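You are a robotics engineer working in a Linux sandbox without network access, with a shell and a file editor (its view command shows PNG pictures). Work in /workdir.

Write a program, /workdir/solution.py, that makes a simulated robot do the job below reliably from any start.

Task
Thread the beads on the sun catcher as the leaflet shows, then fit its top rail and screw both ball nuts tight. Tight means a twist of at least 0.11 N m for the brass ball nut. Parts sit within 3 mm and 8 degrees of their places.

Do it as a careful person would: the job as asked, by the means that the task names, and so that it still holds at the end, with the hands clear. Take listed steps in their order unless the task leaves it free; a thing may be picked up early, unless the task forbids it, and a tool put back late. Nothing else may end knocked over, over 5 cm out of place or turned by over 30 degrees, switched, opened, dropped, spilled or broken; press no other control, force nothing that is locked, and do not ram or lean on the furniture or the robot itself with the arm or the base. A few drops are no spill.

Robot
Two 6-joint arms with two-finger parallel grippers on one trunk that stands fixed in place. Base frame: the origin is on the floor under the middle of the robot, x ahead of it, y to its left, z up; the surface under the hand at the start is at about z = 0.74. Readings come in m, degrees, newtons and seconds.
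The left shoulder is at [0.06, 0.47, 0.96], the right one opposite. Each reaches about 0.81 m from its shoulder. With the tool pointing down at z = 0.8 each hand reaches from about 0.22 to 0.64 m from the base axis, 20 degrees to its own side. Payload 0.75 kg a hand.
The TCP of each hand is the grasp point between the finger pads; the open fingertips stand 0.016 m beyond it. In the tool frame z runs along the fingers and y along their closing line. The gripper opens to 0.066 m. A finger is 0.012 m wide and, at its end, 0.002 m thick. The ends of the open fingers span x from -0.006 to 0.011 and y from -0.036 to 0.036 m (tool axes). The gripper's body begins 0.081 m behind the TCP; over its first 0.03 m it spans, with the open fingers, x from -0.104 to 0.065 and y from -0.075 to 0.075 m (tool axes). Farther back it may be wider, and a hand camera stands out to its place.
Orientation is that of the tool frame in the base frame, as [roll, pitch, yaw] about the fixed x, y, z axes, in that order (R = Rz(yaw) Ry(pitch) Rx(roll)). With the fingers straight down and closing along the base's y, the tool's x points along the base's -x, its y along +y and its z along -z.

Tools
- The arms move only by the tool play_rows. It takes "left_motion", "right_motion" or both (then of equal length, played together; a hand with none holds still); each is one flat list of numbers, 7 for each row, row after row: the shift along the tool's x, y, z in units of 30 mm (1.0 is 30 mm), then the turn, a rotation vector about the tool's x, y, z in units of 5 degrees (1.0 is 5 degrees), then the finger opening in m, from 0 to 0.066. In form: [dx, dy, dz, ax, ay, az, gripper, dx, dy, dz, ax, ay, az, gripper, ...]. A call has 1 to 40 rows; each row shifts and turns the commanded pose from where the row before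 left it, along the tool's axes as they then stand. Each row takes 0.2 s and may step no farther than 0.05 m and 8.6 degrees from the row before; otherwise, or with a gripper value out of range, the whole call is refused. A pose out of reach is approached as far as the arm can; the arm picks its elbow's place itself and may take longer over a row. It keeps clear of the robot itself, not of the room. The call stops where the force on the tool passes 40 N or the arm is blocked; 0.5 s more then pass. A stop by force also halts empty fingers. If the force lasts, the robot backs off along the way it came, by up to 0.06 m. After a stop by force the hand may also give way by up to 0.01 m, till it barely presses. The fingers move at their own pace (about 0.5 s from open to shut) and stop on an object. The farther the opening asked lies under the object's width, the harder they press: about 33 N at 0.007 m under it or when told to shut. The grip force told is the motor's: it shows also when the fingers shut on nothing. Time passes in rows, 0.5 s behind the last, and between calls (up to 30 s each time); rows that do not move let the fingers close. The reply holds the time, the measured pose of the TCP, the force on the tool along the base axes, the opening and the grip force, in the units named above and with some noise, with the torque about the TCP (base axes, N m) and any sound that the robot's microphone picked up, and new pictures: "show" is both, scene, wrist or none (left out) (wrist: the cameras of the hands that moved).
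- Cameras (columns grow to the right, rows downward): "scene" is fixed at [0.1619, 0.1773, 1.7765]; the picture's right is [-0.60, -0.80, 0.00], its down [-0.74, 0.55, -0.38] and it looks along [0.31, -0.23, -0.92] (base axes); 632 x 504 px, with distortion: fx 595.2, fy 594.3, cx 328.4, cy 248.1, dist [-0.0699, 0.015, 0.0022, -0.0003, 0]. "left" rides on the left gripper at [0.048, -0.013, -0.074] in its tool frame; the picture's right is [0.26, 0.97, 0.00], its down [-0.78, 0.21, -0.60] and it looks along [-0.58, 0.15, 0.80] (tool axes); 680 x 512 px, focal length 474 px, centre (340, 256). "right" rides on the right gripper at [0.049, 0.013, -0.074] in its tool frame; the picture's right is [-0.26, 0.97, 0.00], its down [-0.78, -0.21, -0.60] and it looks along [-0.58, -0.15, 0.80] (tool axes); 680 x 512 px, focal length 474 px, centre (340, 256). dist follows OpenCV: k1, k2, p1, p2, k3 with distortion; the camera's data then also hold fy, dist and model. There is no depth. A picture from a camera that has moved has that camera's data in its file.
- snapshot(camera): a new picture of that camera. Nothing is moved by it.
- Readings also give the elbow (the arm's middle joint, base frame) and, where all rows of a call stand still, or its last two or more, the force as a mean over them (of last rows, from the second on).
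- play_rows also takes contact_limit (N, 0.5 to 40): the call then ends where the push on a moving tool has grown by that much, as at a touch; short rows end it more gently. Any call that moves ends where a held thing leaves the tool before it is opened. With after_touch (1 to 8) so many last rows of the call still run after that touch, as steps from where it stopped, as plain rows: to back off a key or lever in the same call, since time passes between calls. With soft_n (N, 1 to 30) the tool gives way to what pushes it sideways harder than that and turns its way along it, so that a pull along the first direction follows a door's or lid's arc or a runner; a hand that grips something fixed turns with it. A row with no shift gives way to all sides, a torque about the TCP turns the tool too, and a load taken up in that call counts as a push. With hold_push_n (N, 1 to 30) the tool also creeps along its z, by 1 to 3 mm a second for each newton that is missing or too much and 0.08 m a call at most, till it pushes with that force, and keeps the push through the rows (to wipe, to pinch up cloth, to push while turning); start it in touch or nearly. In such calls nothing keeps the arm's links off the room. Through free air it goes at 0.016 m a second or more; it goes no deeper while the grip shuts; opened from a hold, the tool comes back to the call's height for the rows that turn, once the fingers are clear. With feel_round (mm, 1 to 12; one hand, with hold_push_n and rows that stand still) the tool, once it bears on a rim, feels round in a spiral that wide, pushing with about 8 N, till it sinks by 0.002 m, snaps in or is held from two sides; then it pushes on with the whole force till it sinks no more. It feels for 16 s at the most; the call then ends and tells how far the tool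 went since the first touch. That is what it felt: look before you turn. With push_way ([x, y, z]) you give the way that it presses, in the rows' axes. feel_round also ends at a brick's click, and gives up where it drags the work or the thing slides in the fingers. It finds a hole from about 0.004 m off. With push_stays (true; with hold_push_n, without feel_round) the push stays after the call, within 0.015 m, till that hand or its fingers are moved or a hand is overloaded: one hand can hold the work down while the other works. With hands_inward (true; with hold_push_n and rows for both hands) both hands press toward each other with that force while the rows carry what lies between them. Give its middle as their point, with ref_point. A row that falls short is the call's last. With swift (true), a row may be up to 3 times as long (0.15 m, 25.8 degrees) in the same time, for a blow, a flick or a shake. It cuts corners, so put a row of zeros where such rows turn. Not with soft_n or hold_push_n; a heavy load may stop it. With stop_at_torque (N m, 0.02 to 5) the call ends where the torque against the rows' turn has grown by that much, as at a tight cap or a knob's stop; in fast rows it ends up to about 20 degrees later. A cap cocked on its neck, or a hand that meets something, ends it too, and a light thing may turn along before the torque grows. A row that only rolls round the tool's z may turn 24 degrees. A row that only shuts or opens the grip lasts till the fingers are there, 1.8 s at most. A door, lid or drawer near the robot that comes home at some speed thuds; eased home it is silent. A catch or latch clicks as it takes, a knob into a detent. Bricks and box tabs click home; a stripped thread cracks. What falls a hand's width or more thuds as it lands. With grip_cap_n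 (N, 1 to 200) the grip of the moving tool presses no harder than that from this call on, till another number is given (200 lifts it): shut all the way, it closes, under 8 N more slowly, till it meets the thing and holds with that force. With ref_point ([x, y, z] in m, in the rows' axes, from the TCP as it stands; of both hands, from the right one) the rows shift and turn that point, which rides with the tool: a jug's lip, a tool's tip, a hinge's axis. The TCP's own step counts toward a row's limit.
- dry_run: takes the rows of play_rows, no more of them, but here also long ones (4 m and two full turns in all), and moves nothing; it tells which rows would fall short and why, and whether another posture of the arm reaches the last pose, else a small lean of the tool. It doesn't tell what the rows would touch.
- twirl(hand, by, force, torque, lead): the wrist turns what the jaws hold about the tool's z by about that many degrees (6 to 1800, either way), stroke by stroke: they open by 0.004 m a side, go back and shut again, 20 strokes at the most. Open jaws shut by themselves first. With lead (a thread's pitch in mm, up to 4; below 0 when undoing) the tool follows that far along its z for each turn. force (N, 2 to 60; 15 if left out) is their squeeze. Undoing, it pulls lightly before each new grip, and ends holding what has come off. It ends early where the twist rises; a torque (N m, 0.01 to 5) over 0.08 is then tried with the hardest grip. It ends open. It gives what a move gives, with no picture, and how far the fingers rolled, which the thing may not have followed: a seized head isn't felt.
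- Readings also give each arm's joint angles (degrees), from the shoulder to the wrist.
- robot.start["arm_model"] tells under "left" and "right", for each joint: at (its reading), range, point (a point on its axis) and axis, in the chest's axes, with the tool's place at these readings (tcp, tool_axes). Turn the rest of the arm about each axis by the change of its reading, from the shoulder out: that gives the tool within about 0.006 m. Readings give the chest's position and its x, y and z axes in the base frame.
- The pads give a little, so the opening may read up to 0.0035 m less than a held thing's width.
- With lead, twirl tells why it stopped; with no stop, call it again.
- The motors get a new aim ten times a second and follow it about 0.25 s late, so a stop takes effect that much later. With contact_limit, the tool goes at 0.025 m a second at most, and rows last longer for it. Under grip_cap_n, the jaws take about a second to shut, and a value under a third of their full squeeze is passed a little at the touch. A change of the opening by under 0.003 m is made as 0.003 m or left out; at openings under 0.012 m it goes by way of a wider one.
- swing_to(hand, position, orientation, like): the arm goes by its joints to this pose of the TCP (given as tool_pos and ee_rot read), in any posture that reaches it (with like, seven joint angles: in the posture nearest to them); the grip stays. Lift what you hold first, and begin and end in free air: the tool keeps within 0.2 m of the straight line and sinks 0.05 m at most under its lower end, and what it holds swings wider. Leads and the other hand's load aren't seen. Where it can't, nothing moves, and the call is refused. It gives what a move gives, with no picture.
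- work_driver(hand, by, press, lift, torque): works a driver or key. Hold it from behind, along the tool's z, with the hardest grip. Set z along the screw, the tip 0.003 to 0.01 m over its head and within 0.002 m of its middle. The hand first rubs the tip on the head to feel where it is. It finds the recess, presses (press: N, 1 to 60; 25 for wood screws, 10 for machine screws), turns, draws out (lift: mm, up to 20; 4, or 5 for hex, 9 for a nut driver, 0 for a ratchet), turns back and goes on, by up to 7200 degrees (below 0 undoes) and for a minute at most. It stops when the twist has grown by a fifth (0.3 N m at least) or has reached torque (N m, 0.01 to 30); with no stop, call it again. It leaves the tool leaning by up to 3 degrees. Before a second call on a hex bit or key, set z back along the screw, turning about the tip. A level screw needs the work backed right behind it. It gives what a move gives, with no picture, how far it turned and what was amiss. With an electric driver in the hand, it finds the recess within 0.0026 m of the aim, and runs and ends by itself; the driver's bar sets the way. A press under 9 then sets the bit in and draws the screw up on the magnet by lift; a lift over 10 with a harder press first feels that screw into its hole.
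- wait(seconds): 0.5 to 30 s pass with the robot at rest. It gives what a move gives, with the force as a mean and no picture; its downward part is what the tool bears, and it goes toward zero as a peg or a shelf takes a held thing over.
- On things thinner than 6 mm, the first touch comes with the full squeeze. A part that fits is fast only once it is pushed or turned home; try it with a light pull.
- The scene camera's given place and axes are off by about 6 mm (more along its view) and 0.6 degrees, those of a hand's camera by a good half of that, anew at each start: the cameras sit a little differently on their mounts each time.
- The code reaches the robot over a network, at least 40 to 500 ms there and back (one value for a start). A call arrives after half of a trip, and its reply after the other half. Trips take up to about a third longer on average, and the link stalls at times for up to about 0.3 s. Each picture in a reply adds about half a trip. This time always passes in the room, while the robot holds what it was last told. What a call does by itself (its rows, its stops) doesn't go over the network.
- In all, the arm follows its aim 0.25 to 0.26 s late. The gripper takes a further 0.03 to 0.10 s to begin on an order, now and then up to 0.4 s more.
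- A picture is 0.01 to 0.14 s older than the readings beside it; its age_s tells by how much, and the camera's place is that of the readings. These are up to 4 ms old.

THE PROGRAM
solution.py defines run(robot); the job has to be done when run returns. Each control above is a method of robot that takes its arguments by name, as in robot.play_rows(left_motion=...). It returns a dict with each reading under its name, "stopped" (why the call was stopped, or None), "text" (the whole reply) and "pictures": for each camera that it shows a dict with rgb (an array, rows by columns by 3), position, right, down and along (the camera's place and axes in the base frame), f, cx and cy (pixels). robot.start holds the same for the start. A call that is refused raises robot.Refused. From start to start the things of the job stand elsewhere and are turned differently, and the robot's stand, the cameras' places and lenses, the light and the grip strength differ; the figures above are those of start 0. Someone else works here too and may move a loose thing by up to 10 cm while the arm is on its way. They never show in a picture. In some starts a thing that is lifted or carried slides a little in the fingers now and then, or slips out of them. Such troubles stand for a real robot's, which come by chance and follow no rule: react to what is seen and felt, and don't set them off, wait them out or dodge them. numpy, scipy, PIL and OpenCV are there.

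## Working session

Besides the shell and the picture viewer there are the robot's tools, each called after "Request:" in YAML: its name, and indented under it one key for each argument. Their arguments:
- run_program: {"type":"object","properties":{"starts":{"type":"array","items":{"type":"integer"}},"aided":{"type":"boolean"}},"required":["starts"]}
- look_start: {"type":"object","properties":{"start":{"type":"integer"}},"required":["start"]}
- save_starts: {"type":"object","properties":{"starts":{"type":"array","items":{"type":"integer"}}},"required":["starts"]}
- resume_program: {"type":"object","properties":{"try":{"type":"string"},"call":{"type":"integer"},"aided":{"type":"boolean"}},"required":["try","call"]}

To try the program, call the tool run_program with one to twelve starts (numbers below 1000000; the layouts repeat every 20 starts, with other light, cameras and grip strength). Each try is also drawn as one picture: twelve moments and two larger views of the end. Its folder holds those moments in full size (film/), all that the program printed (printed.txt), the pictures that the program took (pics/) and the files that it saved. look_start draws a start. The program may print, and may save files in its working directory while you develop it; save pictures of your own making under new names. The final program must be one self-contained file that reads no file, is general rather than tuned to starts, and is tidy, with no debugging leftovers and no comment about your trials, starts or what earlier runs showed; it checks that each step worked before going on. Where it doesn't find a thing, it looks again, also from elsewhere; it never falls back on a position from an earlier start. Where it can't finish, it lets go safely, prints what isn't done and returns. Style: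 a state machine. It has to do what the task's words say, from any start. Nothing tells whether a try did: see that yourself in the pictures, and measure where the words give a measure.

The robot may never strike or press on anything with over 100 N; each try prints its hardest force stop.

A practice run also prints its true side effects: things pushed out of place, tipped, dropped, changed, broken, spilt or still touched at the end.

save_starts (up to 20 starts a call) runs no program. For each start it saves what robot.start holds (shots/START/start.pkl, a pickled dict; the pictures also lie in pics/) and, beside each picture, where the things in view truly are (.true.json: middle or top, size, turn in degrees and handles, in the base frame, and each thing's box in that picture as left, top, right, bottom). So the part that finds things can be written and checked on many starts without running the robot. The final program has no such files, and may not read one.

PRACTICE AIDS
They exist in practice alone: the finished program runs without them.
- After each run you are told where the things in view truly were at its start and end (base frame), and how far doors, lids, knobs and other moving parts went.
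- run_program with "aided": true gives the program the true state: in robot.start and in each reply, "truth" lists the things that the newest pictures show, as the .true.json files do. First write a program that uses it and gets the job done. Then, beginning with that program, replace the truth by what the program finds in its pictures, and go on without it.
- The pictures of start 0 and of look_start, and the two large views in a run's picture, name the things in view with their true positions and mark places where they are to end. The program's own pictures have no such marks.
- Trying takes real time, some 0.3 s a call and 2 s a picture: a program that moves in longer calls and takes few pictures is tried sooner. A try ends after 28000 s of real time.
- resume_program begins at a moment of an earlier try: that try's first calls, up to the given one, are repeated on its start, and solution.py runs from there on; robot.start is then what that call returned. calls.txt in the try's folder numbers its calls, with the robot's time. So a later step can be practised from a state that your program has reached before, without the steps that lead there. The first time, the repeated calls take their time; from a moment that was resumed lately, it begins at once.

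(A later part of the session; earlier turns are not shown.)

View /workdir/tmp/scenes0.png

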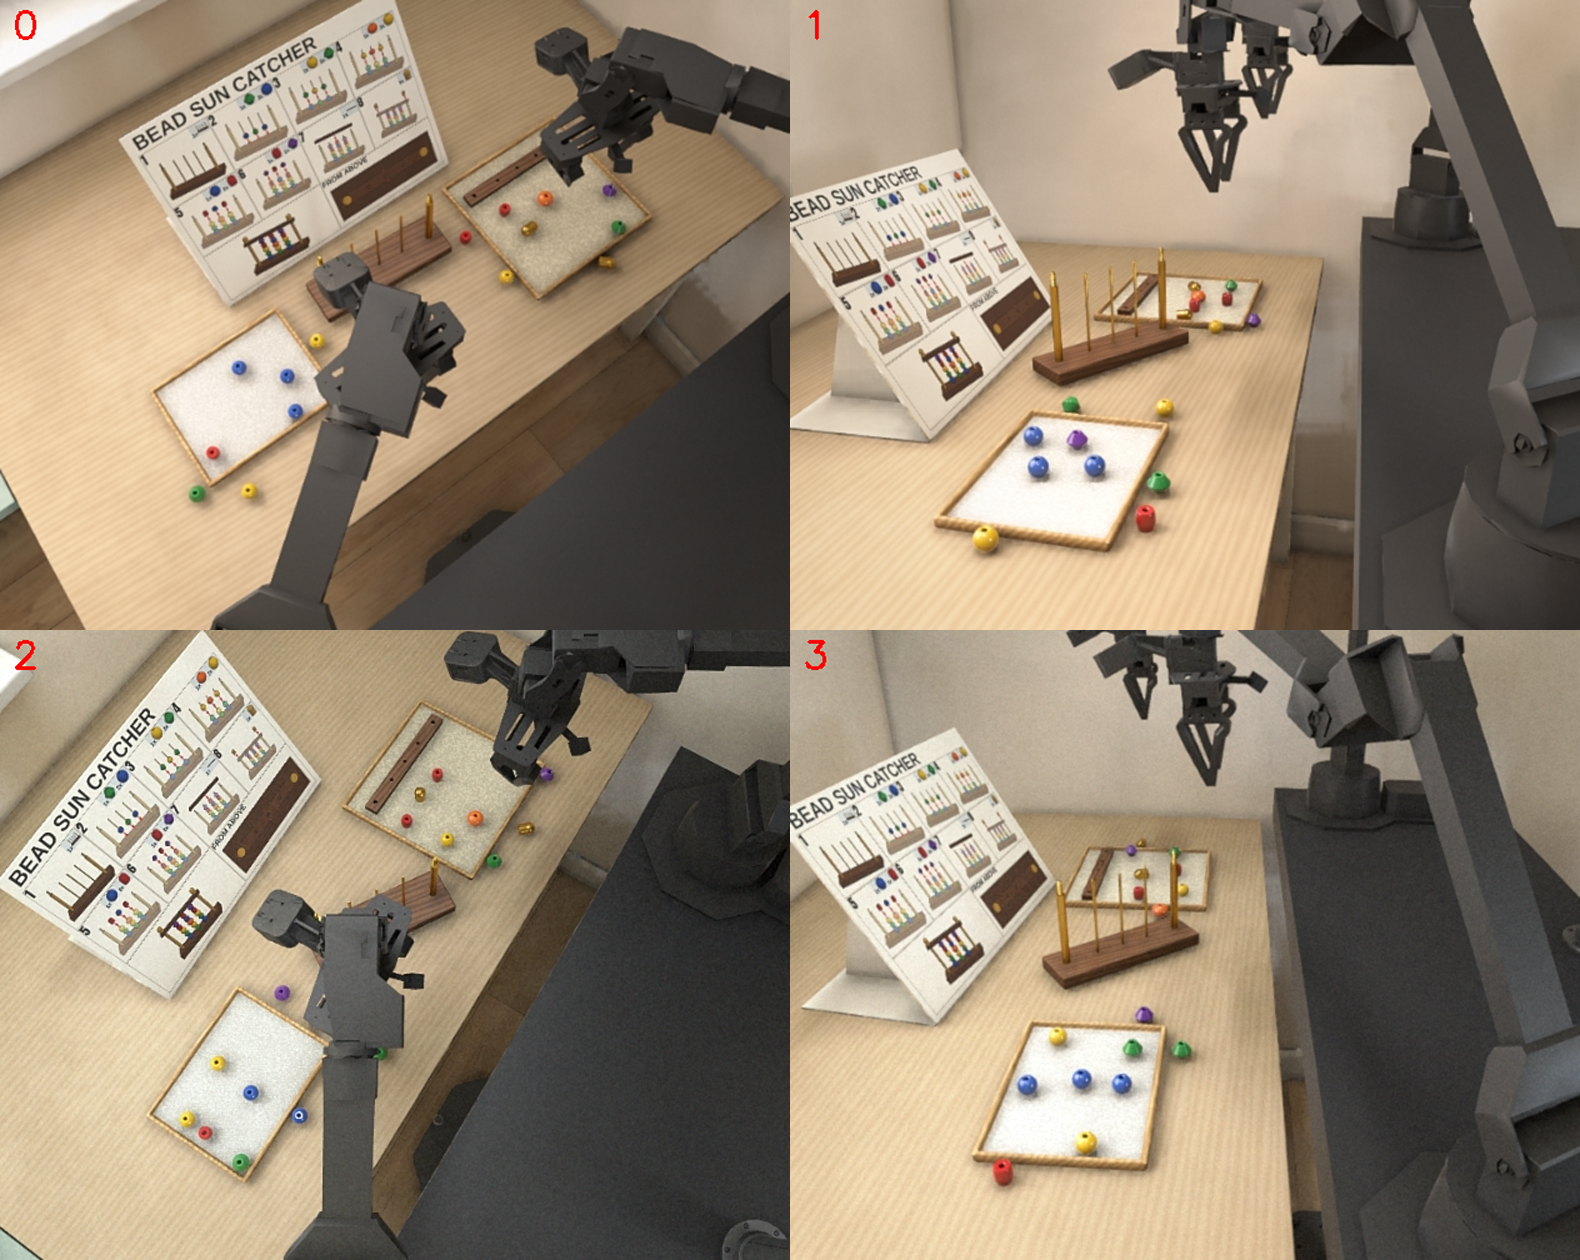

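View /workdir/tmp/scenes4.png

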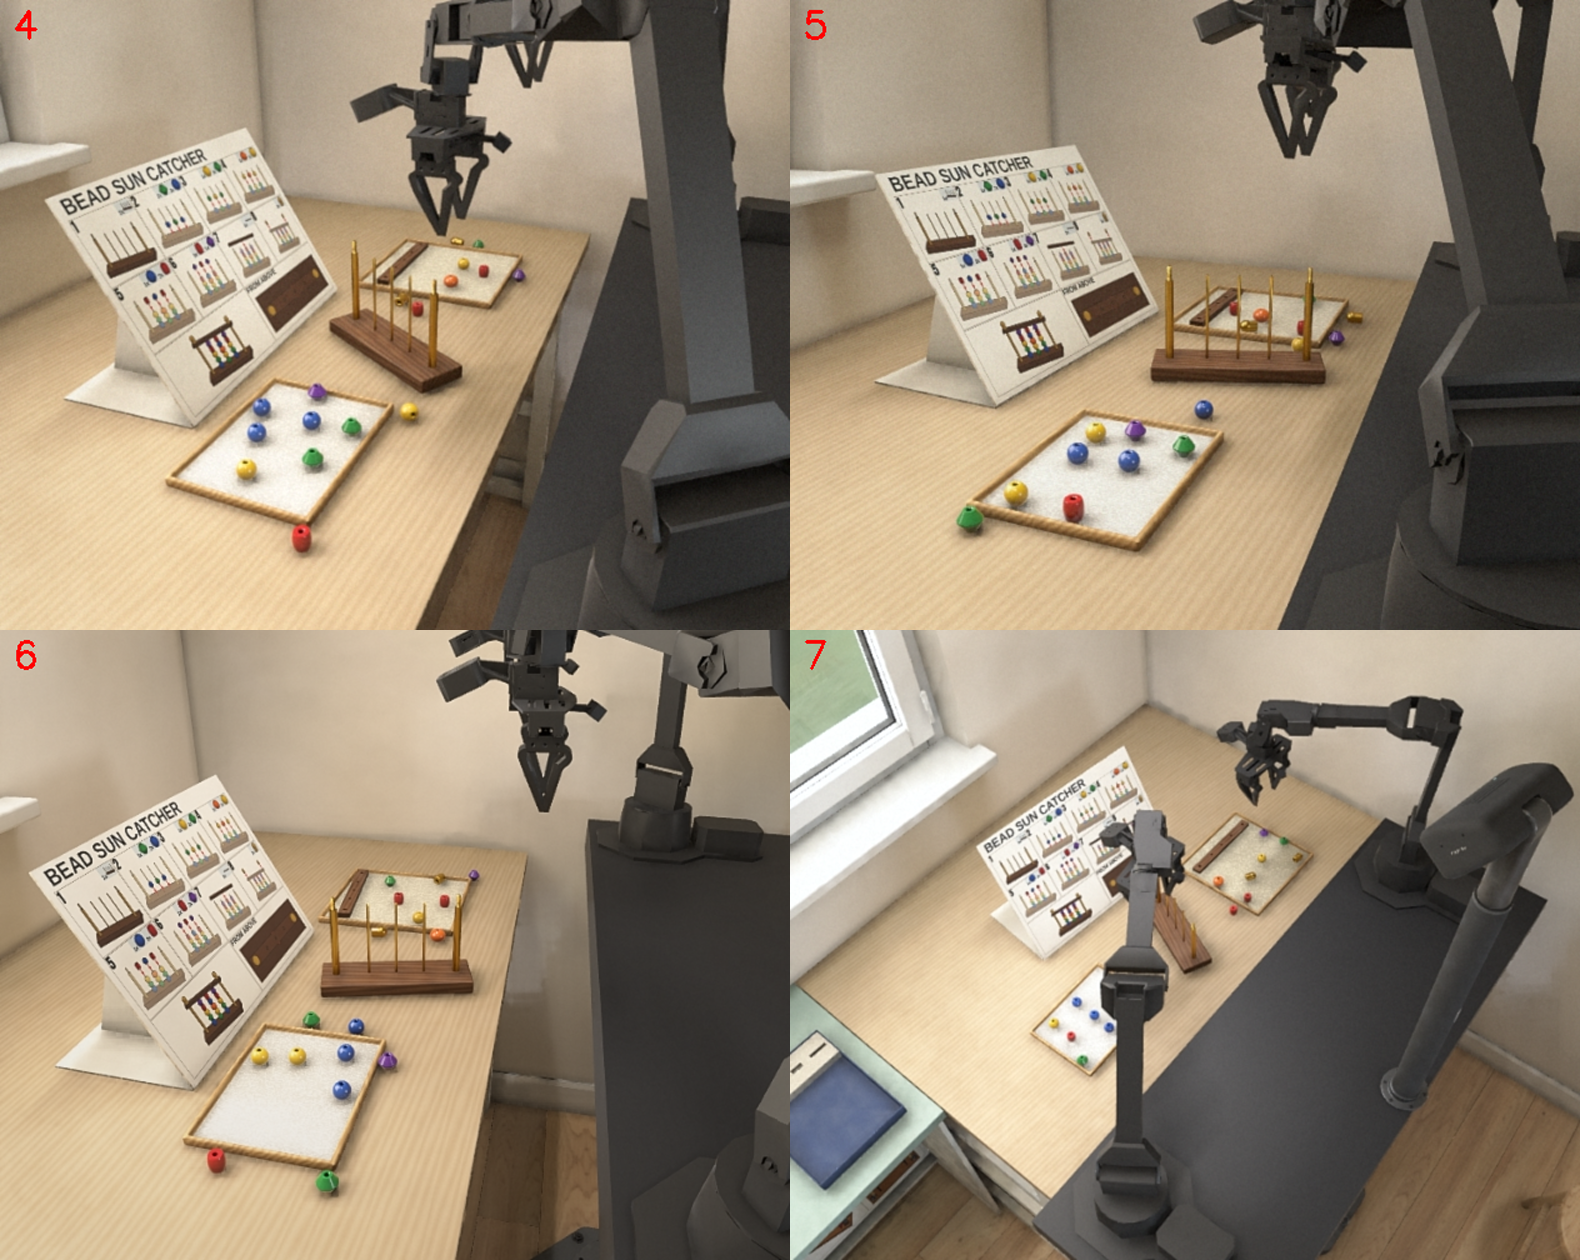

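View /workdir/tmp/scenes8.png

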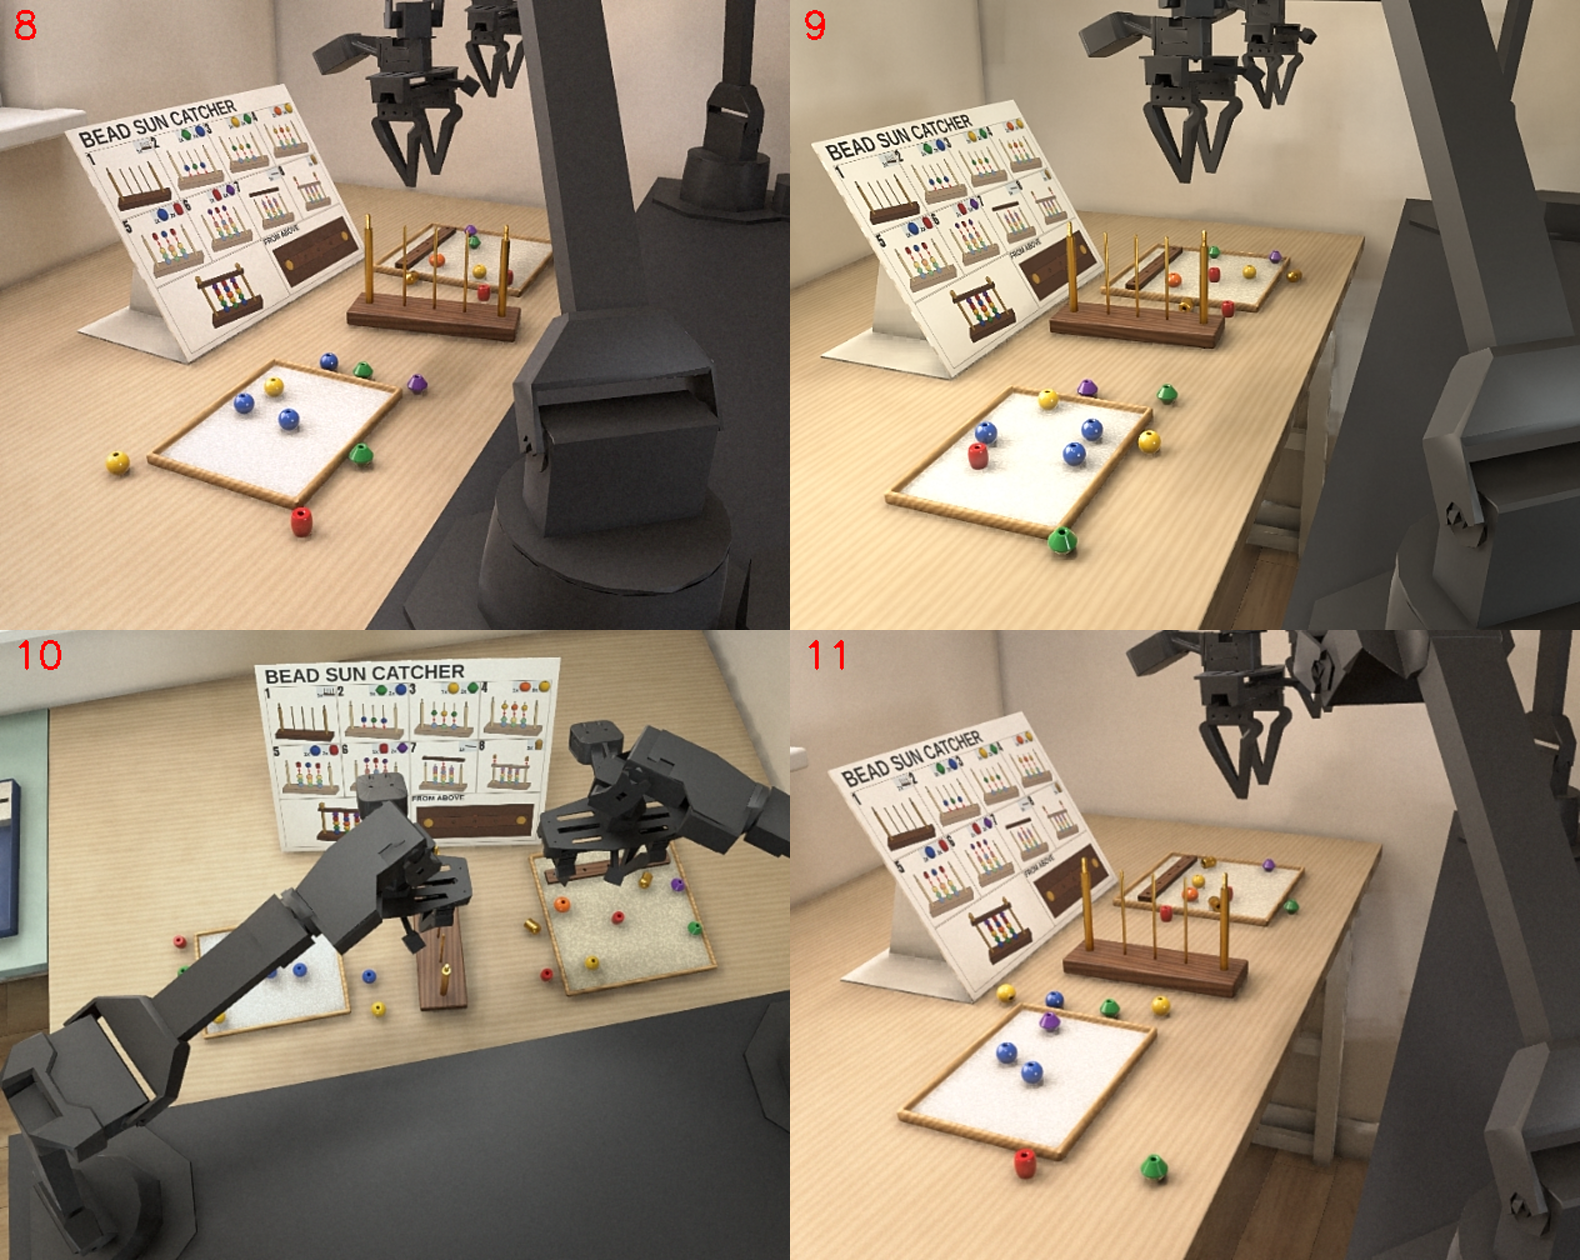

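View /workdir/tmp/scenes12.png

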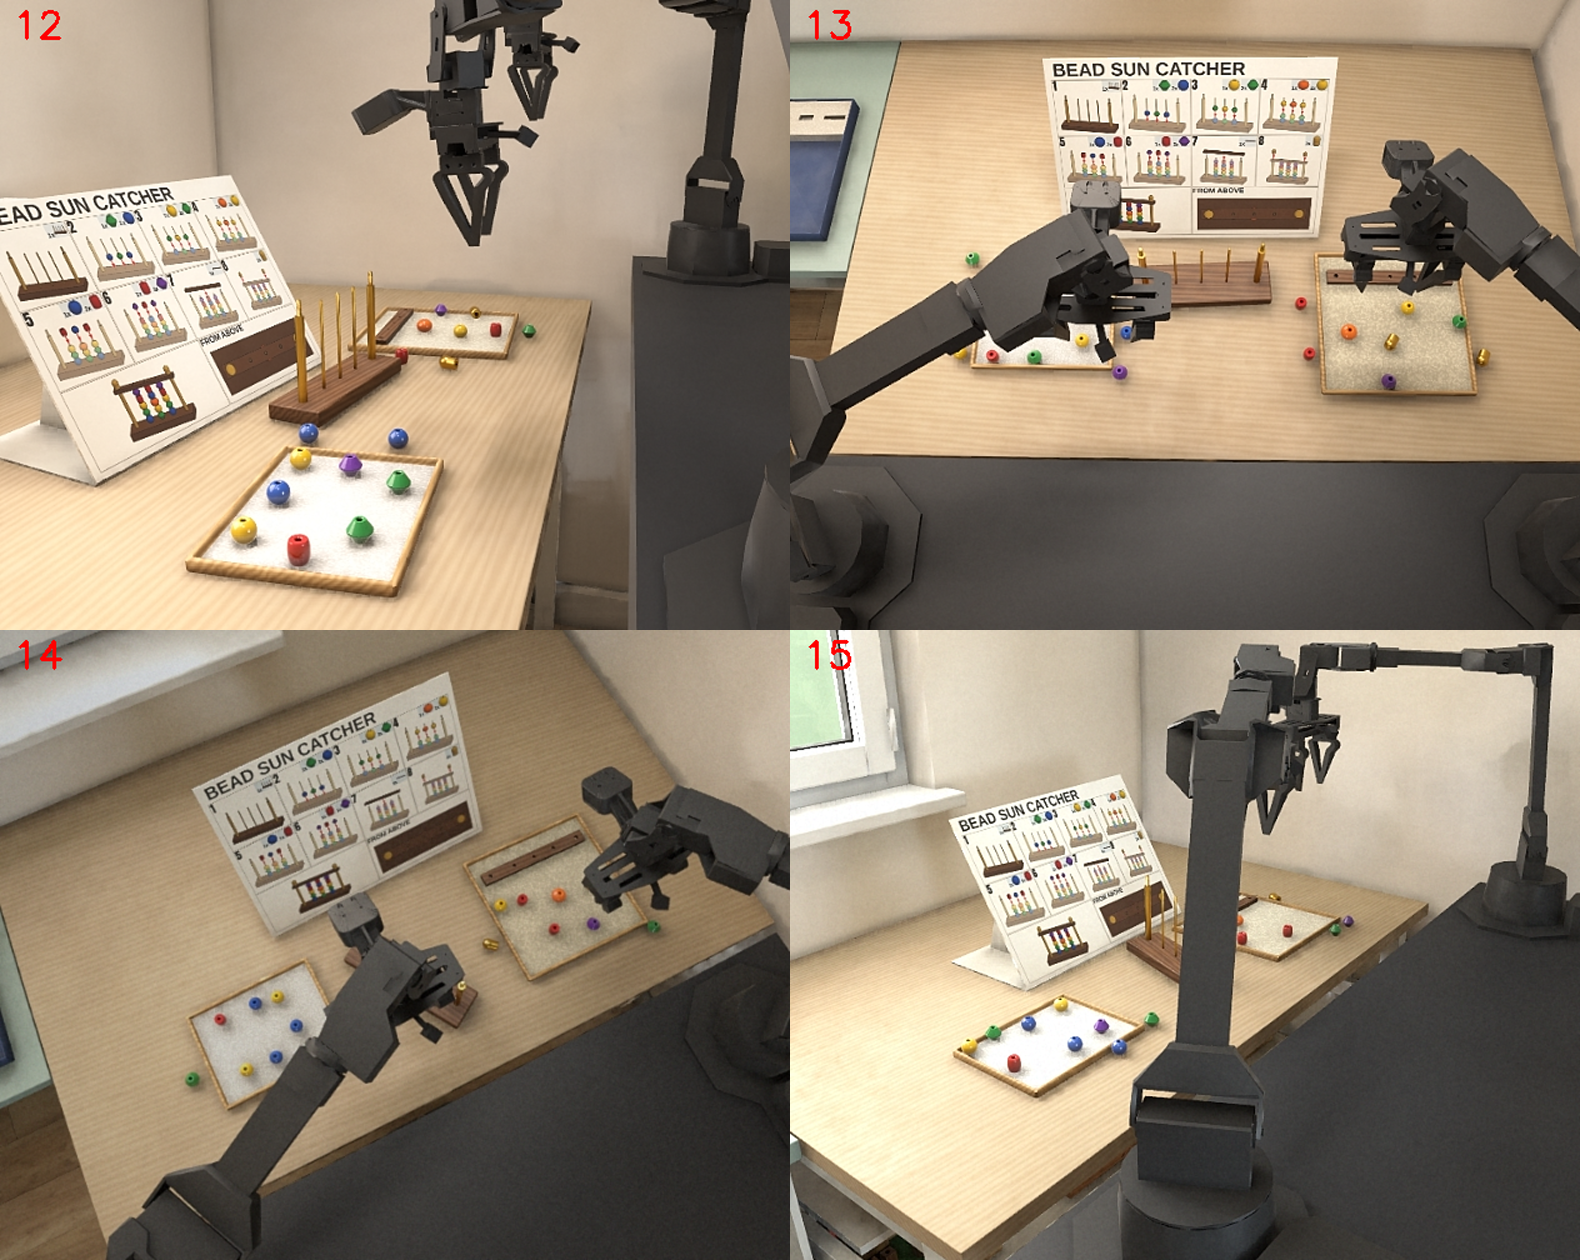

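View /workdir/tmp/scenes16.png

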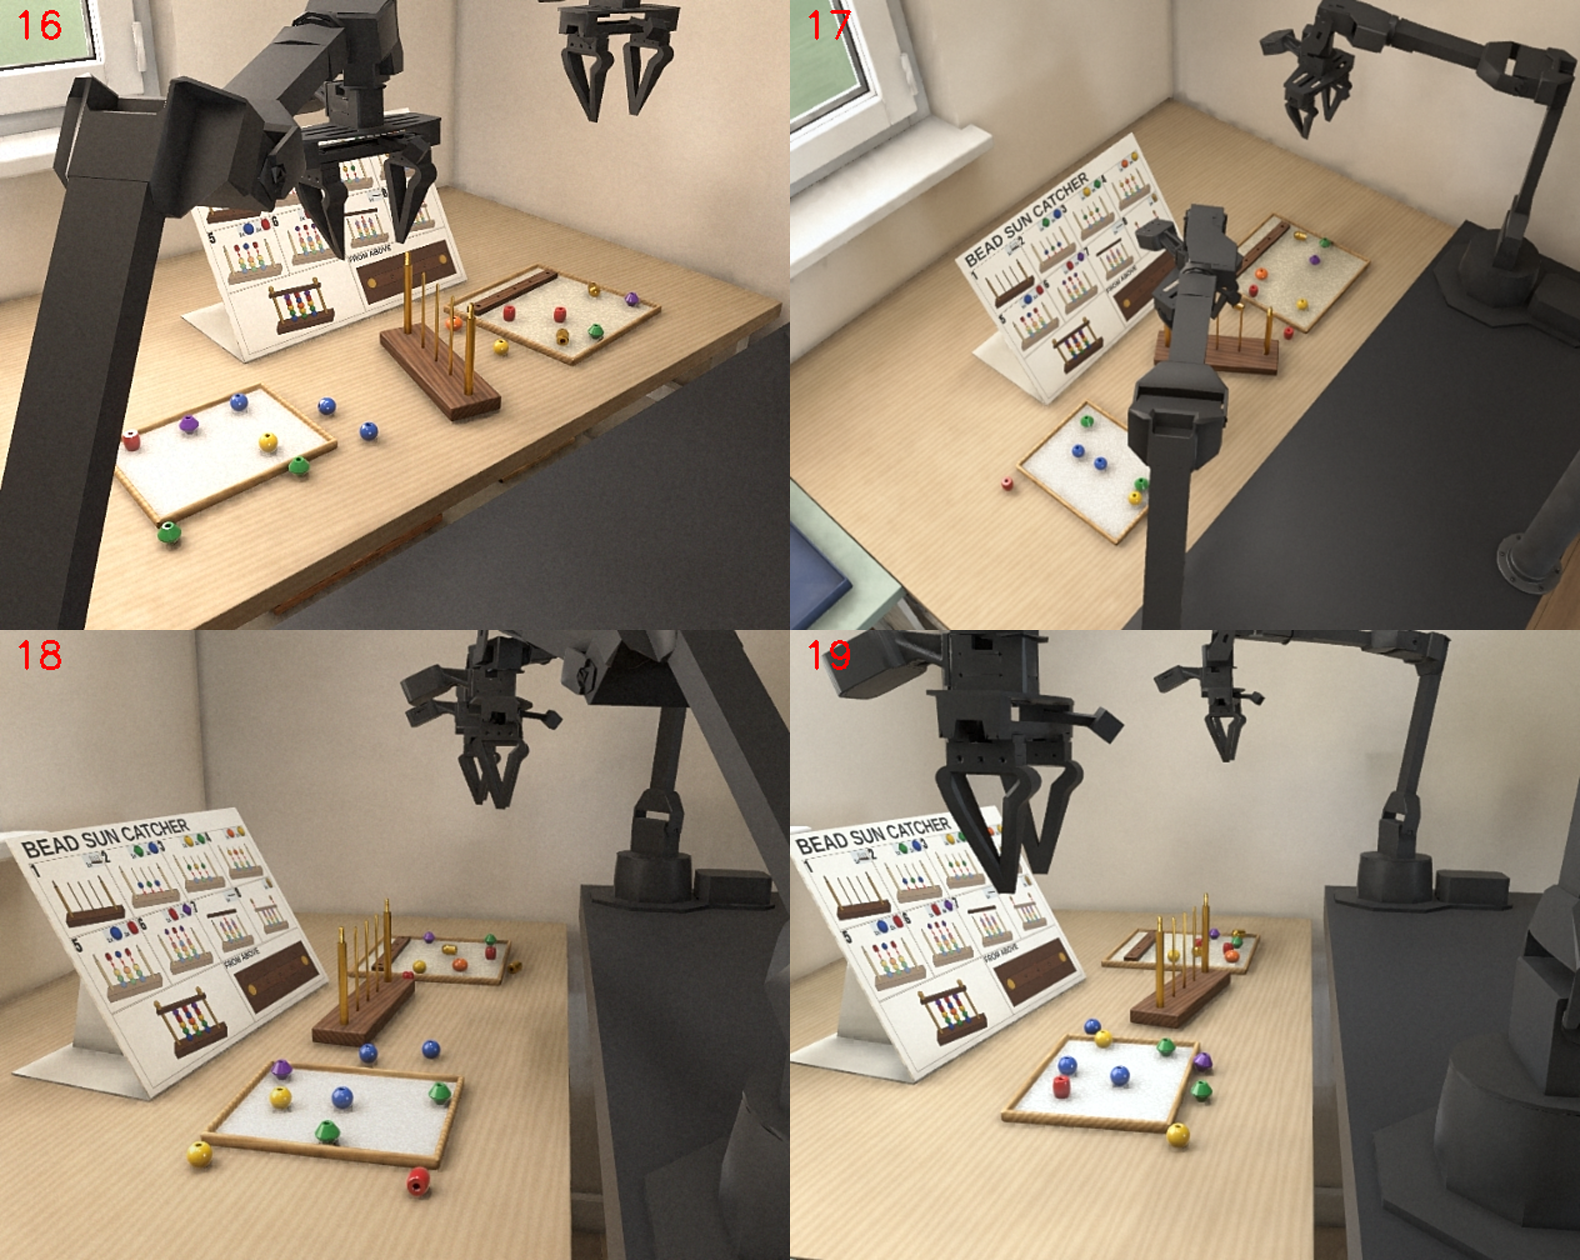

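```bash
cd /workdir; python3 -c "
import json
for i in range(20):
    T={}
    for c in ['scene','left','right']:
        for t in json.load(open(f'shots/{i}/pics/000_{c}.true.json'))['things']:
            T[(t['name'],tuple(t['centre']))]=t
    L=list(T.values())
    print(i,len(L),set(t['name'] for t in L if 'bead' not in t['name']))
    for t in L:
        if 'frame' in t['name'] or t['tilt']!=0 or 'bead' not in t['name']: print('    ',{k:v for k,v in t.items() if k!='box'})
    print('    ',' '.join('%s(%.2f,%.2f)'%(t['name'].split()[1][0],t['centre'][0],t['centre'][1]) for t in sorted(L,key=lambda t:-t['centre'][1]) if 'bead' in t['name']))
"
```

```text
0 16 {'sun catcher frame'}
     {'name': 'sun catcher frame', 'centre': [0.582, -0.07, 0.812], 'size': [0.22, 0.07, 0.144], 'yaw': -94.0, 'tilt': 0, 'foot_top_z': [0.74, 0.884]}
     g(0.46,0.33) r(0.49,0.28) y(0.42,0.27) b(0.57,0.19) b(0.47,0.16) b(0.52,0.14) p(0.42,0.11) y(0.54,0.07) g(0.45,0.02) r(0.54,-0.21) y(0.46,-0.21) r(0.54,-0.28) o(0.52,-0.35) g(0.42,-0.41) p(0.47,-0.44)
1 16 {'sun catcher frame'}
     {'name': 'sun catcher frame', 'centre': [0.51, -0.047, 0.812], 'size': [0.22, 0.07, 0.144], 'yaw': -126.0, 'tilt': 0, 'foot_top_z': [0.74, 0.884]}
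     {'name': 'big green bicone bead', 'centre': [0.509, 0.121, 0.75], 'size': [0.024, 0.024, 0.02], 'yaw': 53.0, 'tilt': 57, 'foot_top_z': [0.731, 0.768]}
     y(0.49,0.38) r(0.36,0.32) b(0.49,0.26) g(0.36,0.26) b(0.43,0.25) b(0.52,0.21) p(0.47,0.20) g(0.51,0.12) y(0.40,0.10) y(0.39,-0.17) p(0.34,-0.21) r(0.44,-0.24) r(0.39,-0.28) o(0.44,-0.29) g(0.40,-0.36)
2 16 {'sun catcher frame'}
     {'name': 'sun catcher frame', 'centre': [0.431, -0.149, 0.812], 'size': [0.22, 0.07, 0.144], 'yaw': 59.0, 'tilt': 0, 'foot_top_z': [0.74, 0.884]}
     {'name': 'big purple bicone bead', 'centre': [0.337, -0.503, 0.751], 'size': [0.024, 0.024, 0.02], 'yaw': 10.0, 'tilt': 16, 'foot_top_z': [0.737, 0.765]}
     g(0.40,0.24) r(0.47,0.24) y(0.50,0.23) b(0.45,0.16) y(0.51,0.15) b(0.37,0.15) b(0.42,0.02) p(0.49,0.02) g(0.33,0.02) r(0.48,-0.31) y(0.41,-0.32) g(0.33,-0.32) o(0.40,-0.37) r(0.48,-0.41) p(0.34,-0.50)
3 16 {'sun catcher frame'}
     {'name': 'sun catcher frame', 'centre': [0.411, -0.082, 0.812], 'size': [0.22, 0.07, 0.144], 'yaw': -142.0, 'tilt': 0, 'foot_top_z': [0.74, 0.884]}
     r(0.47,0.33) y(0.39,0.29) b(0.47,0.21) b(0.37,0.20) b(0.42,0.20) g(0.37,0.14) g(0.31,0.14) y(0.46,0.13) p(0.36,0.07) o(0.37,-0.21) r(0.41,-0.26) y(0.34,-0.28) r(0.36,-0.36) g(0.36,-0.44) p(0.45,-0.44)
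4 16 {'sun catcher frame'}
     {'name': 'sun catcher frame', 'centre': [0.44, 0.012, 0.812], 'size': [0.22, 0.07, 0.144], 'yaw': -31.0, 'tilt': 0, 'foot_top_z': [0.74, 0.884]}
     {'name': 'big red barrel bead', 'centre': [0.45, -0.12, 0.75], 'size': [0.02, 0.02, 0.02], 'yaw': -161.0, 'tilt': 180, 'foot_top_z': [0.74, 0.76]}
     {'name': 'big yellow round bead', 'centre': [0.36, 0.151, 0.75], 'size': [0.023, 0.023, 0.02], 'yaw': -163.0, 'tilt': 76, 'foot_top_z': [0.733, 0.767]}
     r(0.38,0.38) y(0.48,0.32) g(0.42,0.28) b(0.50,0.26) b(0.46,0.22) b(0.52,0.21) g(0.41,0.21) p(0.48,0.16) y(0.36,0.15) r(0.45,-0.12) o(0.43,-0.24) r(0.39,-0.30) p(0.33,-0.32) y(0.44,-0.32) g(0.44,-0.44)
5 16 {'sun catcher frame'}
     {'name': 'sun catcher frame', 'centre': [0.379, -0.097, 0.812], 'size': [0.22, 0.07, 0.144], 'yaw': -162.0, 'tilt': 0, 'foot_top_z': [0.74, 0.884]}
     g(0.48,0.33) r(0.40,0.29) y(0.46,0.29) b(0.45,0.20) b(0.40,0.19) y(0.46,0.15) g(0.36,0.15) p(0.42,0.13) b(0.37,0.04) y(0.32,-0.21) p(0.28,-0.26) r(0.33,-0.27) o(0.41,-0.31) r(0.46,-0.33) g(0.36,-0.43)
6 16 {'sun catcher frame'}
     {'name': 'sun catcher frame', 'centre': [0.456, -0.01, 0.812], 'size': [0.22, 0.07, 0.144], 'yaw': 16.0, 'tilt': 0, 'foot_top_z': [0.74, 0.884]}
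     g(0.43,0.38) r(0.55,0.38) b(0.46,0.25) y(0.57,0.21) y(0.53,0.20) b(0.47,0.18) p(0.42,0.18) b(0.48,0.12) g(0.54,0.12) o(0.42,-0.16) y(0.46,-0.21) r(0.52,-0.28) r(0.43,-0.29) g(0.55,-0.36) p(0.40,-0.44)
7 16 {'sun catcher frame'}
     {'name': 'sun catcher frame', 'centre': [0.404, -0.077, 0.812], 'size': [0.22, 0.07, 0.144], 'yaw': 155.0, 'tilt': 0, 'foot_top_z': [0.74, 0.884]}
     {'name': 'big green bicone bead', 'centre': [0.363, -0.455, 0.755], 'size': [0.024, 0.024, 0.02], 'yaw': 86.0, 'tilt': 1, 'foot_top_z': [0.745, 0.765]}
     {'name': 'big green bicone bead', 'centre': [0.351, 0.295, 0.755], 'size': [0.024, 0.024, 0.02], 'yaw': 133.0, 'tilt': 1, 'foot_top_z': [0.745, 0.766]}
     g(0.35,0.29) r(0.41,0.27) y(0.46,0.27) b(0.36,0.20) b(0.40,0.20) b(0.45,0.20) g(0.37,0.15) p(0.45,0.08) y(0.36,0.07) r(0.34,-0.21) r(0.33,-0.25) o(0.41,-0.25) y(0.37,-0.38) p(0.42,-0.45) g(0.36,-0.46)
8 16 {'sun catcher frame'}
     {'name': 'sun catcher frame', 'centre': [0.376, -0.048, 0.812], 'size': [0.22, 0.07, 0.144], 'yaw': 11.0, 'tilt': 0, 'foot_top_z': [0.74, 0.884]}
     y(0.52,0.38) r(0.32,0.38) g(0.32,0.27) b(0.41,0.25) b(0.47,0.25) y(0.46,0.20) p(0.32,0.12) g(0.39,0.12) b(0.44,0.12) r(0.34,-0.15) r(0.33,-0.21) y(0.37,-0.22) o(0.45,-0.23) g(0.43,-0.34) p(0.45,-0.39)
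9 16 {'sun catcher frame'}
     {'name': 'sun catcher frame', 'centre': [0.482, -0.116, 0.812], 'size': [0.22, 0.07, 0.144], 'yaw': -176.0, 'tilt': 0, 'foot_top_z': [0.74, 0.884]}
     {'name': 'big green bicone bead', 'centre': [0.376, 0.318, 0.751], 'size': [0.024, 0.024, 0.02], 'yaw': -111.0, 'tilt': 9, 'foot_top_z': [0.738, 0.763]}
     g(0.38,0.32) r(0.50,0.24) b(0.42,0.20) b(0.52,0.20) b(0.42,0.16) y(0.36,0.15) y(0.49,0.12) p(0.47,0.07) g(0.38,0.06) r(0.39,-0.21) o(0.49,-0.28) r(0.44,-0.33) y(0.39,-0.36) g(0.47,-0.44) p(0.37,-0.45)
10 16 {'sun catcher frame'}
     {'name': 'sun catcher frame', 'centre': [0.371, -0.008, 0.812], 'size': [0.22, 0.07, 0.144], 'yaw': -7.0, 'tilt': 0, 'foot_top_z': [0.74, 0.884]}
     r(0.44,0.38) g(0.39,0.38) y(0.31,0.33) b(0.37,0.25) g(0.41,0.24) b(0.36,0.20) p(0.41,0.12) b(0.33,0.10) y(0.28,0.10) r(0.28,-0.16) o(0.39,-0.21) y(0.29,-0.23) r(0.35,-0.29) p(0.39,-0.40) g(0.32,-0.40)
11 16 {'sun catcher frame'}
     {'name': 'sun catcher frame', 'centre': [0.491, -0.043, 0.812], 'size': [0.22, 0.07, 0.144], 'yaw': 2.0, 'tilt': 0, 'foot_top_z': [0.74, 0.884]}
     {'name': 'big yellow round bead', 'centre': [0.628, 0.078, 0.75], 'size': [0.023, 0.023, 0.02], 'yaw': -110.0, 'tilt': 76, 'foot_top_z': [0.733, 0.767]}
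     r(0.45,0.33) g(0.35,0.30) b(0.51,0.22) b(0.56,0.20) p(0.54,0.13) y(0.63,0.08) b(0.57,0.07) g(0.50,0.07) y(0.45,0.04) r(0.54,-0.21) o(0.53,-0.28) g(0.38,-0.29) r(0.48,-0.30) y(0.54,-0.33) p(0.45,-0.44)
12 16 {'sun catcher frame'}
     {'name': 'sun catcher frame', 'centre': [0.532, -0.022, 0.812], 'size': [0.22, 0.07, 0.144], 'yaw': -99.0, 'tilt': 0, 'foot_top_z': [0.74, 0.884]}
     r(0.43,0.35) y(0.48,0.33) g(0.39,0.31) b(0.48,0.27) g(0.38,0.22) p(0.44,0.20) y(0.49,0.20) b(0.51,0.12) b(0.41,0.11) r(0.49,-0.17) y(0.44,-0.30) o(0.50,-0.32) r(0.38,-0.32) g(0.33,-0.34) p(0.50,-0.42)
13 16 {'sun catcher frame'}
     {'name': 'sun catcher frame', 'centre': [0.475, 0.005, 0.812], 'size': [0.22, 0.07, 0.144], 'yaw': -87.0, 'tilt': 0, 'foot_top_z': [0.74, 0.884]}
     g(0.52,0.38) y(0.36,0.38) r(0.35,0.32) g(0.35,0.26) b(0.47,0.25) b(0.42,0.20) y(0.38,0.19) p(0.33,0.13) b(0.39,0.12) r(0.45,-0.15) r(0.36,-0.16) o(0.40,-0.23) p(0.32,-0.28) y(0.44,-0.32) g(0.42,-0.40)
14 16 {'sun catcher frame'}
     {'name': 'sun catcher frame', 'centre': [0.392, -0.055, 0.812], 'size': [0.22, 0.07, 0.144], 'yaw': 32.0, 'tilt': 0, 'foot_top_z': [0.74, 0.884]}
     g(0.40,0.33) r(0.46,0.25) y(0.37,0.25) b(0.37,0.20) b(0.46,0.19) y(0.46,0.15) b(0.40,0.15) g(0.35,0.14) p(0.35,0.10) y(0.44,-0.25) r(0.43,-0.29) r(0.36,-0.31) o(0.41,-0.35) p(0.34,-0.38) g(0.29,-0.47)
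15 16 {'sun catcher frame'}
     {'name': 'sun catcher frame', 'centre': [0.53, -0.107, 0.812], 'size': [0.22, 0.07, 0.144], 'yaw': -19.0, 'tilt': 0, 'foot_top_z': [0.74, 0.884]}
     {'name': 'big green bicone bead', 'centre': [0.587, 0.247, 0.755], 'size': [0.024, 0.024, 0.02], 'yaw': 178.0, 'tilt': 3, 'foot_top_z': [0.745, 0.766]}
     y(0.59,0.29) r(0.50,0.28) g(0.59,0.25) b(0.47,0.20) b(0.57,0.20) b(0.42,0.16) p(0.48,0.14) y(0.57,0.13) g(0.44,0.07) r(0.49,-0.25) y(0.54,-0.27) o(0.55,-0.32) r(0.44,-0.33) g(0.38,-0.40) p(0.38,-0.46)
16 16 {'sun catcher frame'}
     {'name': 'sun catcher frame', 'centre': [0.484, -0.152, 0.812], 'size': [0.22, 0.07, 0.144], 'yaw': -15.0, 'tilt': 0, 'foot_top_z': [0.74, 0.884]}
     {'name': 'big blue round bead', 'centre': [0.5, 0.01, 0.75], 'size': [0.023, 0.023, 0.02], 'yaw': -53.0, 'tilt': 104, 'foot_top_z': [0.733, 0.767]}
     y(0.62,0.28) g(0.41,0.26) r(0.58,0.23) p(0.56,0.16) y(0.47,0.11) g(0.42,0.10) b(0.57,0.09) b(0.50,0.01) b(0.43,0.00) o(0.56,-0.26) y(0.47,-0.26) r(0.53,-0.34) g(0.41,-0.39) r(0.48,-0.39) p(0.44,-0.52)
17 16 {'sun catcher frame', 'top rail'}
     {'name': 'sun catcher frame', 'centre': [0.397, -0.087, 0.812], 'size': [0.22, 0.07, 0.144], 'yaw': 32.0, 'tilt': 0, 'foot_top_z': [0.74, 0.884]}
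     {'name': 'top rail', 'centre': [0.493, -0.35, 0.75], 'size': [0.204, 0.022, 0.01], 'yaw': -90.0, 'tilt': 0, 'foot_top_z': [0.745, 0.755]}
     r(0.50,0.33) y(0.32,0.23) b(0.45,0.22) b(0.40,0.21) g(0.33,0.20) g(0.48,0.17) y(0.42,0.09) p(0.37,0.08) r(0.32,-0.21) r(0.43,-0.25) y(0.34,-0.28) o(0.45,-0.30) p(0.39,-0.40) g(0.40,-0.45)
18 16 {'sun catcher frame'}
     {'name': 'sun catcher frame', 'centre': [0.462, -0.068, 0.812], 'size': [0.22, 0.07, 0.144], 'yaw': 86.0, 'tilt': 0, 'foot_top_z': [0.74, 0.884]}
     {'name': 'big red barrel bead', 'centre': [0.32, 0.316, 0.749], 'size': [0.02, 0.02, 0.02], 'yaw': 169.0, 'tilt': 84, 'foot_top_z': [0.735, 0.763]}
     y(0.51,0.32) r(0.32,0.32) g(0.41,0.27) y(0.48,0.21) b(0.42,0.20) g(0.33,0.17) p(0.50,0.15) b(0.42,0.08) b(0.36,0.05) r(0.44,-0.21) y(0.43,-0.26) o(0.37,-0.28) r(0.33,-0.36) p(0.45,-0.45) g(0.34,-0.45)
19 16 {'sun catcher frame'}
     {'name': 'sun catcher frame', 'centre': [0.38, -0.134, 0.812], 'size': [0.22, 0.07, 0.144], 'yaw': -103.0, 'tilt': 0, 'foot_top_z': [0.74, 0.884]}
     {'name': 'big purple bicone bead', 'centre': [0.322, 0.104, 0.751], 'size': [0.024, 0.024, 0.02], 'yaw': -5.0, 'tilt': 18, 'foot_top_z': [0.737, 0.765]}
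     y(0.32,0.28) r(0.46,0.20) g(0.31,0.18) b(0.40,0.17) b(0.47,0.15) p(0.32,0.10) g(0.37,0.08) y(0.45,0.06) b(0.47,0.01) y(0.43,-0.33) o(0.33,-0.34) r(0.34,-0.39) r(0.39,-0.41) g(0.33,-0.44) p(0.38,-0.49)
```

```bash
cd /workdir; cat > base.py <<'EOF'
import numpy as np, cv2, time, os, sys
from scipy.spatial.transform import Rotation as Rot

def rot(rpy): return Rot.from_euler('xyz', rpy, degrees=True).as_matrix()
def rpy(R): return Rot.from_matrix(R).as_euler('xyz', degrees=True)
def Rz(a): return Rot.from_euler('z', a, degrees=True).as_matrix()
def Ry(a): return Rot.from_euler('y', a, degrees=True).as_matrix()
def Rx(a): return Rot.from_euler('x', a, degrees=True).as_matrix()
DOWN = np.diag([-1.0, 1.0, -1.0])

def rows_between(p0, R0, p1, R1, grip, step=0.04, turn=8.0, nmin=1):
    rv = Rot.from_matrix(R0.T @ R1).as_rotvec()
    n = int(max(nmin, np.ceil(np.linalg.norm(p1 - p0) / step), np.ceil(np.degrees(np.linalg.norm(rv)) / turn)))
    out = []
    R = R0
    for i in range(n):
        out += list(R.T @ (p1 - p0) / n / 0.03) + list(np.degrees(rv) / n / 5) + [grip]
        R = R @ Rot.from_rotvec(rv / n).as_matrix()
    return [float(v) for v in out]
EOF
cat base.py > solution.py; cat >> solution.py <<'EOF'

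def run(robot):
    print(os.getcwd(), os.listdir('.'), sys.version)
    print([a for a in dir(robot) if not a.startswith('_')])
    st = robot.start
    print(st.get('truth'))
    last = {'r': st}
    def pose(h): return np.array(last['r'][h + '_tool_pos']), rot(last['r'][h + '_ee_rot'])
    def go(h, p, R, grip=0.066, show='wrist', **kw):
        p0, R0 = pose(h)
        r = robot.play_rows(**{h + '_motion': rows_between(p0, R0, np.array(p), R, grip)}, show=show, **kw)
        last['r'] = r
        p1, R1 = pose(h)
        print(h, 'aim', np.round(p, 4), 'err mm', np.round((p1 - p) * 1000, 1), 'rot err', np.round(np.degrees(Rot.from_matrix(R1 @ R.T).as_rotvec()), 2), r['stopped'], r['clock'], r[h + '_contact_force'])
        return r
    r = go('left', [0.50, -0.05, 1.0], DOWN @ Ry(25))
    print(r['text']); print(r.keys())
    r = go('left', [0.50, -0.05, 1.0], Ry(-25) @ DOWN)
    r = go('left', [0.55, 0.02, 0.97], Ry(-20) @ DOWN)
    r = go('left', [0.55, -0.1, 0.97], Ry(-20) @ DOWN)
    r = go('left', [0.50, -0.07, 0.93], DOWN)
    r = go('left', [0.47, -0.07, 0.86], Ry(-30) @ DOWN)
    r = go('left', [0.45, 0.15, 0.9], DOWN)
    r = go('left', [0.47, 0.156, 0.80], DOWN)
    for i in range(3):
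        r = robot.play_rows(left_motion=[0, 0, 0, 0, 0, 0, 0.066]); last['r'] = r
        print(r['left_tool_pos'], r['left_ee_rot'])
    for i in range(6):
        r = robot.play_rows(left_motion=[1 / 30, 0, 0, 0, 0, 0, 0.066]); last['r'] = r
        print(r['left_tool_pos'], r['left_ee_rot'])
    for i in range(6):
        r = robot.play_rows(left_motion=[-1 / 30, 0, 0, 0, 0, 0, 0.066]); last['r'] = r
        print(r['left_tool_pos'], r['left_ee_rot'])
    for i in range(6):
        r = robot.play_rows(left_motion=[0, 1 / 30, 0, 0, 0, 0, 0.066]); last['r'] = r
        print(r['left_tool_pos'], r['left_ee_rot'])
    for i in range(6):
        r = robot.play_rows(left_motion=[0, -1 / 30, 0, 0, 0, 0, 0.066]); last['r'] = r
        print(r['left_tool_pos'], r['left_ee_rot'])
    r = go('right', [0.45, -0.33, 0.88], DOWN)
    r = go('right', [0.48, -0.28, 0.80], DOWN)
    print(r.get('truth'))
    r = go('right', [0.40, -0.30, 0.80], DOWN)
    r = go('right', [0.57, -0.33, 0.80], DOWN)
    r = go('right', [0.57, -0.33, 0.82], DOWN, grip=0.0)
    r = go('right', [0.57, -0.33, 0.82], DOWN, grip=0.022)
    print(r['text'])
EOF
```

```text
(no output)
```

Request:
run_program:
  starts: [0]
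  aided: true

```text
start 0: the program ran to its end; ended at 47 s after 41 calls; force stops 0; side effects: none; picture: runs/002_start0/film.png
truly, at the start (base frame, m): sun catcher frame middle [0.582, -0.07, 0.812], turned -94.0 degrees; big blue round bead middle [0.572, 0.186, 0.755], turned 157.0 degrees; big green bicone bead middle [0.449, 0.019, 0.75], turned -25.0 degrees; big yellow round bead middle [0.455, -0.215, 0.75], turned 106.0 degrees; big red barrel bead middle [0.544, -0.284, 0.755], turned 140.0 degrees; big purple bicone bead middle [0.421, 0.113, 0.75], turned -84.0 degrees; big green bicone bead middle [0.416, -0.409, 0.755], turned -36.0 degrees; big yellow round bead middle [0.416, 0.268, 0.75], turned -57.0 degrees; big orange round bead middle [0.522, -0.349, 0.755], turned -44.0 degrees; big blue round bead middle [0.52, 0.137, 0.755], turned 141.0 degrees; big red barrel bead middle [0.544, -0.206, 0.75], turned -89.0 degrees; big blue round bead middle [0.47, 0.156, 0.755], turned 36.0 degrees; big green bicone bead middle [0.456, 0.328, 0.75], turned 50.0 degrees; big yellow round bead middle [0.54, 0.073, 0.75], turned 1.0 degrees; big red barrel bead middle [0.488, 0.28, 0.755], turned -90.0 degrees; big purple bicone bead middle [0.473, -0.442, 0.755], turned -26.0 degrees
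truly, at the end (base frame, m): sun catcher frame middle [0.582, -0.07, 0.812], turned -94.0 degrees; big blue round bead middle [0.572, 0.186, 0.755], turned 157.0 degrees; big green bicone bead middle [0.449, 0.019, 0.75], turned -25.0 degrees; big yellow round bead middle [0.455, -0.215, 0.75], turned 106.0 degrees; big red barrel bead middle [0.544, -0.284, 0.755], turned 140.0 degrees; big purple bicone bead middle [0.421, 0.113, 0.75], turned -84.0 degrees; big green bicone bead middle [0.416, -0.409, 0.755], turned -36.0 degrees; big yellow round bead middle [0.416, 0.268, 0.75], turned -57.0 degrees; big orange round bead middle [0.522, -0.349, 0.755], turned -44.0 degrees; big blue round bead middle [0.52, 0.137, 0.755], turned 141.0 degrees; big red barrel bead middle [0.544, -0.206, 0.75], turned -89.0 degrees; big blue round bead middle [0.47, 0.156, 0.755], turned 36.0 degrees; big green bicone bead middle [0.456, 0.328, 0.75], turned 50.0 degrees; big yellow round bead middle [0.54, 0.073, 0.75], turned 1.0 degrees; big red barrel bead middle [0.488, 0.28, 0.755], turned -90.0 degrees; big purple bicone bead middle [0.473, -0.442, 0.755], turned -26.0 degrees
ue round bead', 'centre': [0.52, 0.137, 0.755], 'size': [0.023, 0.023, 0.02], 'yaw': 141.0, 'tilt': 0, 'foot_top_z': [0.745, 0.765]}, {'name': 'big red barrel bead', 'centre': [0.544, -0.206, 0.75], 'size': [0.02, 0.02, 0.02], 'yaw': -89.0, 'tilt': 0, 'foot_top_z': [0.74, 0.76]}, {'name': 'big blue round bead', 'centre': [0.47, 0.156, 0.755], 'size': [0.023, 0.023, 0.02], 'yaw': 36.0, 'tilt': 0, 'foot_top_z': [0.745, 0.765]}, {'name': 'big green bicone bead', 'centre': [0.456, 0.328, 0.75], 'size': [0.024, 0.024, 0.02], 'yaw': 50.0, 'tilt': 0, 'foot_top_z': [0.74, 0.76]}, {'name': 'big yellow round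 bead', 'centre': [0.54, 0.073, 0.75], 'size': [0.023, 0.023, 0.02], 'yaw': 1.0, 'tilt': 0, 'foot_top_z': [0.74, 0.76]}, {'name': 'big red barrel bead', 'centre': [0.488, 0.28, 0.755], 'size': [0.02, 0.02, 0.02], 'yaw': -90.0, 'tilt': 0, 'foot_top_z': [0.745, 0.765]}, {'name': 'big purple bicone bead', 'centre': [0.473, -0.442, 0.755], 'size': [0.024, 0.024, 0.02], 'yaw': -26.0, 'tilt': 0, 'foot_top_z': [0.745, 0.765]}, {'name': 'top rail', 'centre': [0.593, -0.35, 0.75], 'size': [0.204, 0.022, 0.01], 'yaw': -90.0, 'tilt': 0, 'foot_top_z': [0.745, 0.755]}, {'name': 'brass ball nut', 'centre': [0.496, -0.293, 0.754], 'size': [0.019, 0.019, 0.026], 'yaw': -86.0, 'tilt': 88, 'foot_top_z': [0.744, 0.764]}]
right aim [ 0.4 -0.3  0.8] err mm [ 5.2  2.6 -5.1] rot err [-0.2  0.1 -0.3] None 41.4 [2.3, 1.0, -1.5]
right aim [ 0.57 -0.33  0.8 ] err mm [-5.8  0.2  2.4] rot err [ 0.   0.1 -0.2] None 43.3 [-3.7, -2.2, 0.3]
right aim [ 0.57 -0.33  0.82] err mm [-1.5  1.7 -6.1] rot err [-0.   0.6  0.2] None 44.9 [-2.9, -0.4, -0.4]
right aim [ 0.57 -0.33  0.82] err mm [-2.4  0.8 -5.7] rot err [-0.1  0.9  0.2] None 46.5 [-0.3, -0.4, -1.7]
clock: 46.5
left_tool_pos: [0.4711, 0.157, 0.8089]
left_ee_rot: [-179.5, 0.5, 179.6]
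left_contact_force: [-0.8, 1.6, -0.6]
left_moment: [-0.02, -0.06, -0.04]
left_opening: 0.0659
left_grasp_force: 0.0
left_joint angles: [37.2, 42.2, 0.0, 74.3, 0.2, 62.9, 36.8]
left_elbow: [0.2559, 0.321, 1.142]
right_tool_pos: [0.5676, -0.3292, 0.8143]
right_ee_rot: [-179.9, -0.9, -179.8]
right_contact_force: [-0.3, -0.4, -1.7]
right_moment: [-0.05, -0.02, -0.01]
right_opening: 0.0221
right_grasp_force: 0.2
right_joint angles: [15.5, 44.8, 0.0, 68.1, 0.1, 68.0, 15.2]
right_elbow: [0.305, -0.4019, 1.1309]
right joints allow a turn about the tool's z of: [160.0, -190.0]
chest position: [0.0, 0.0, 0.96]
chest axes: [[1.0, 0.0, 0.0], [0.0, 1.0, 0.0], [0.0, 0.0, 1.0]]
```

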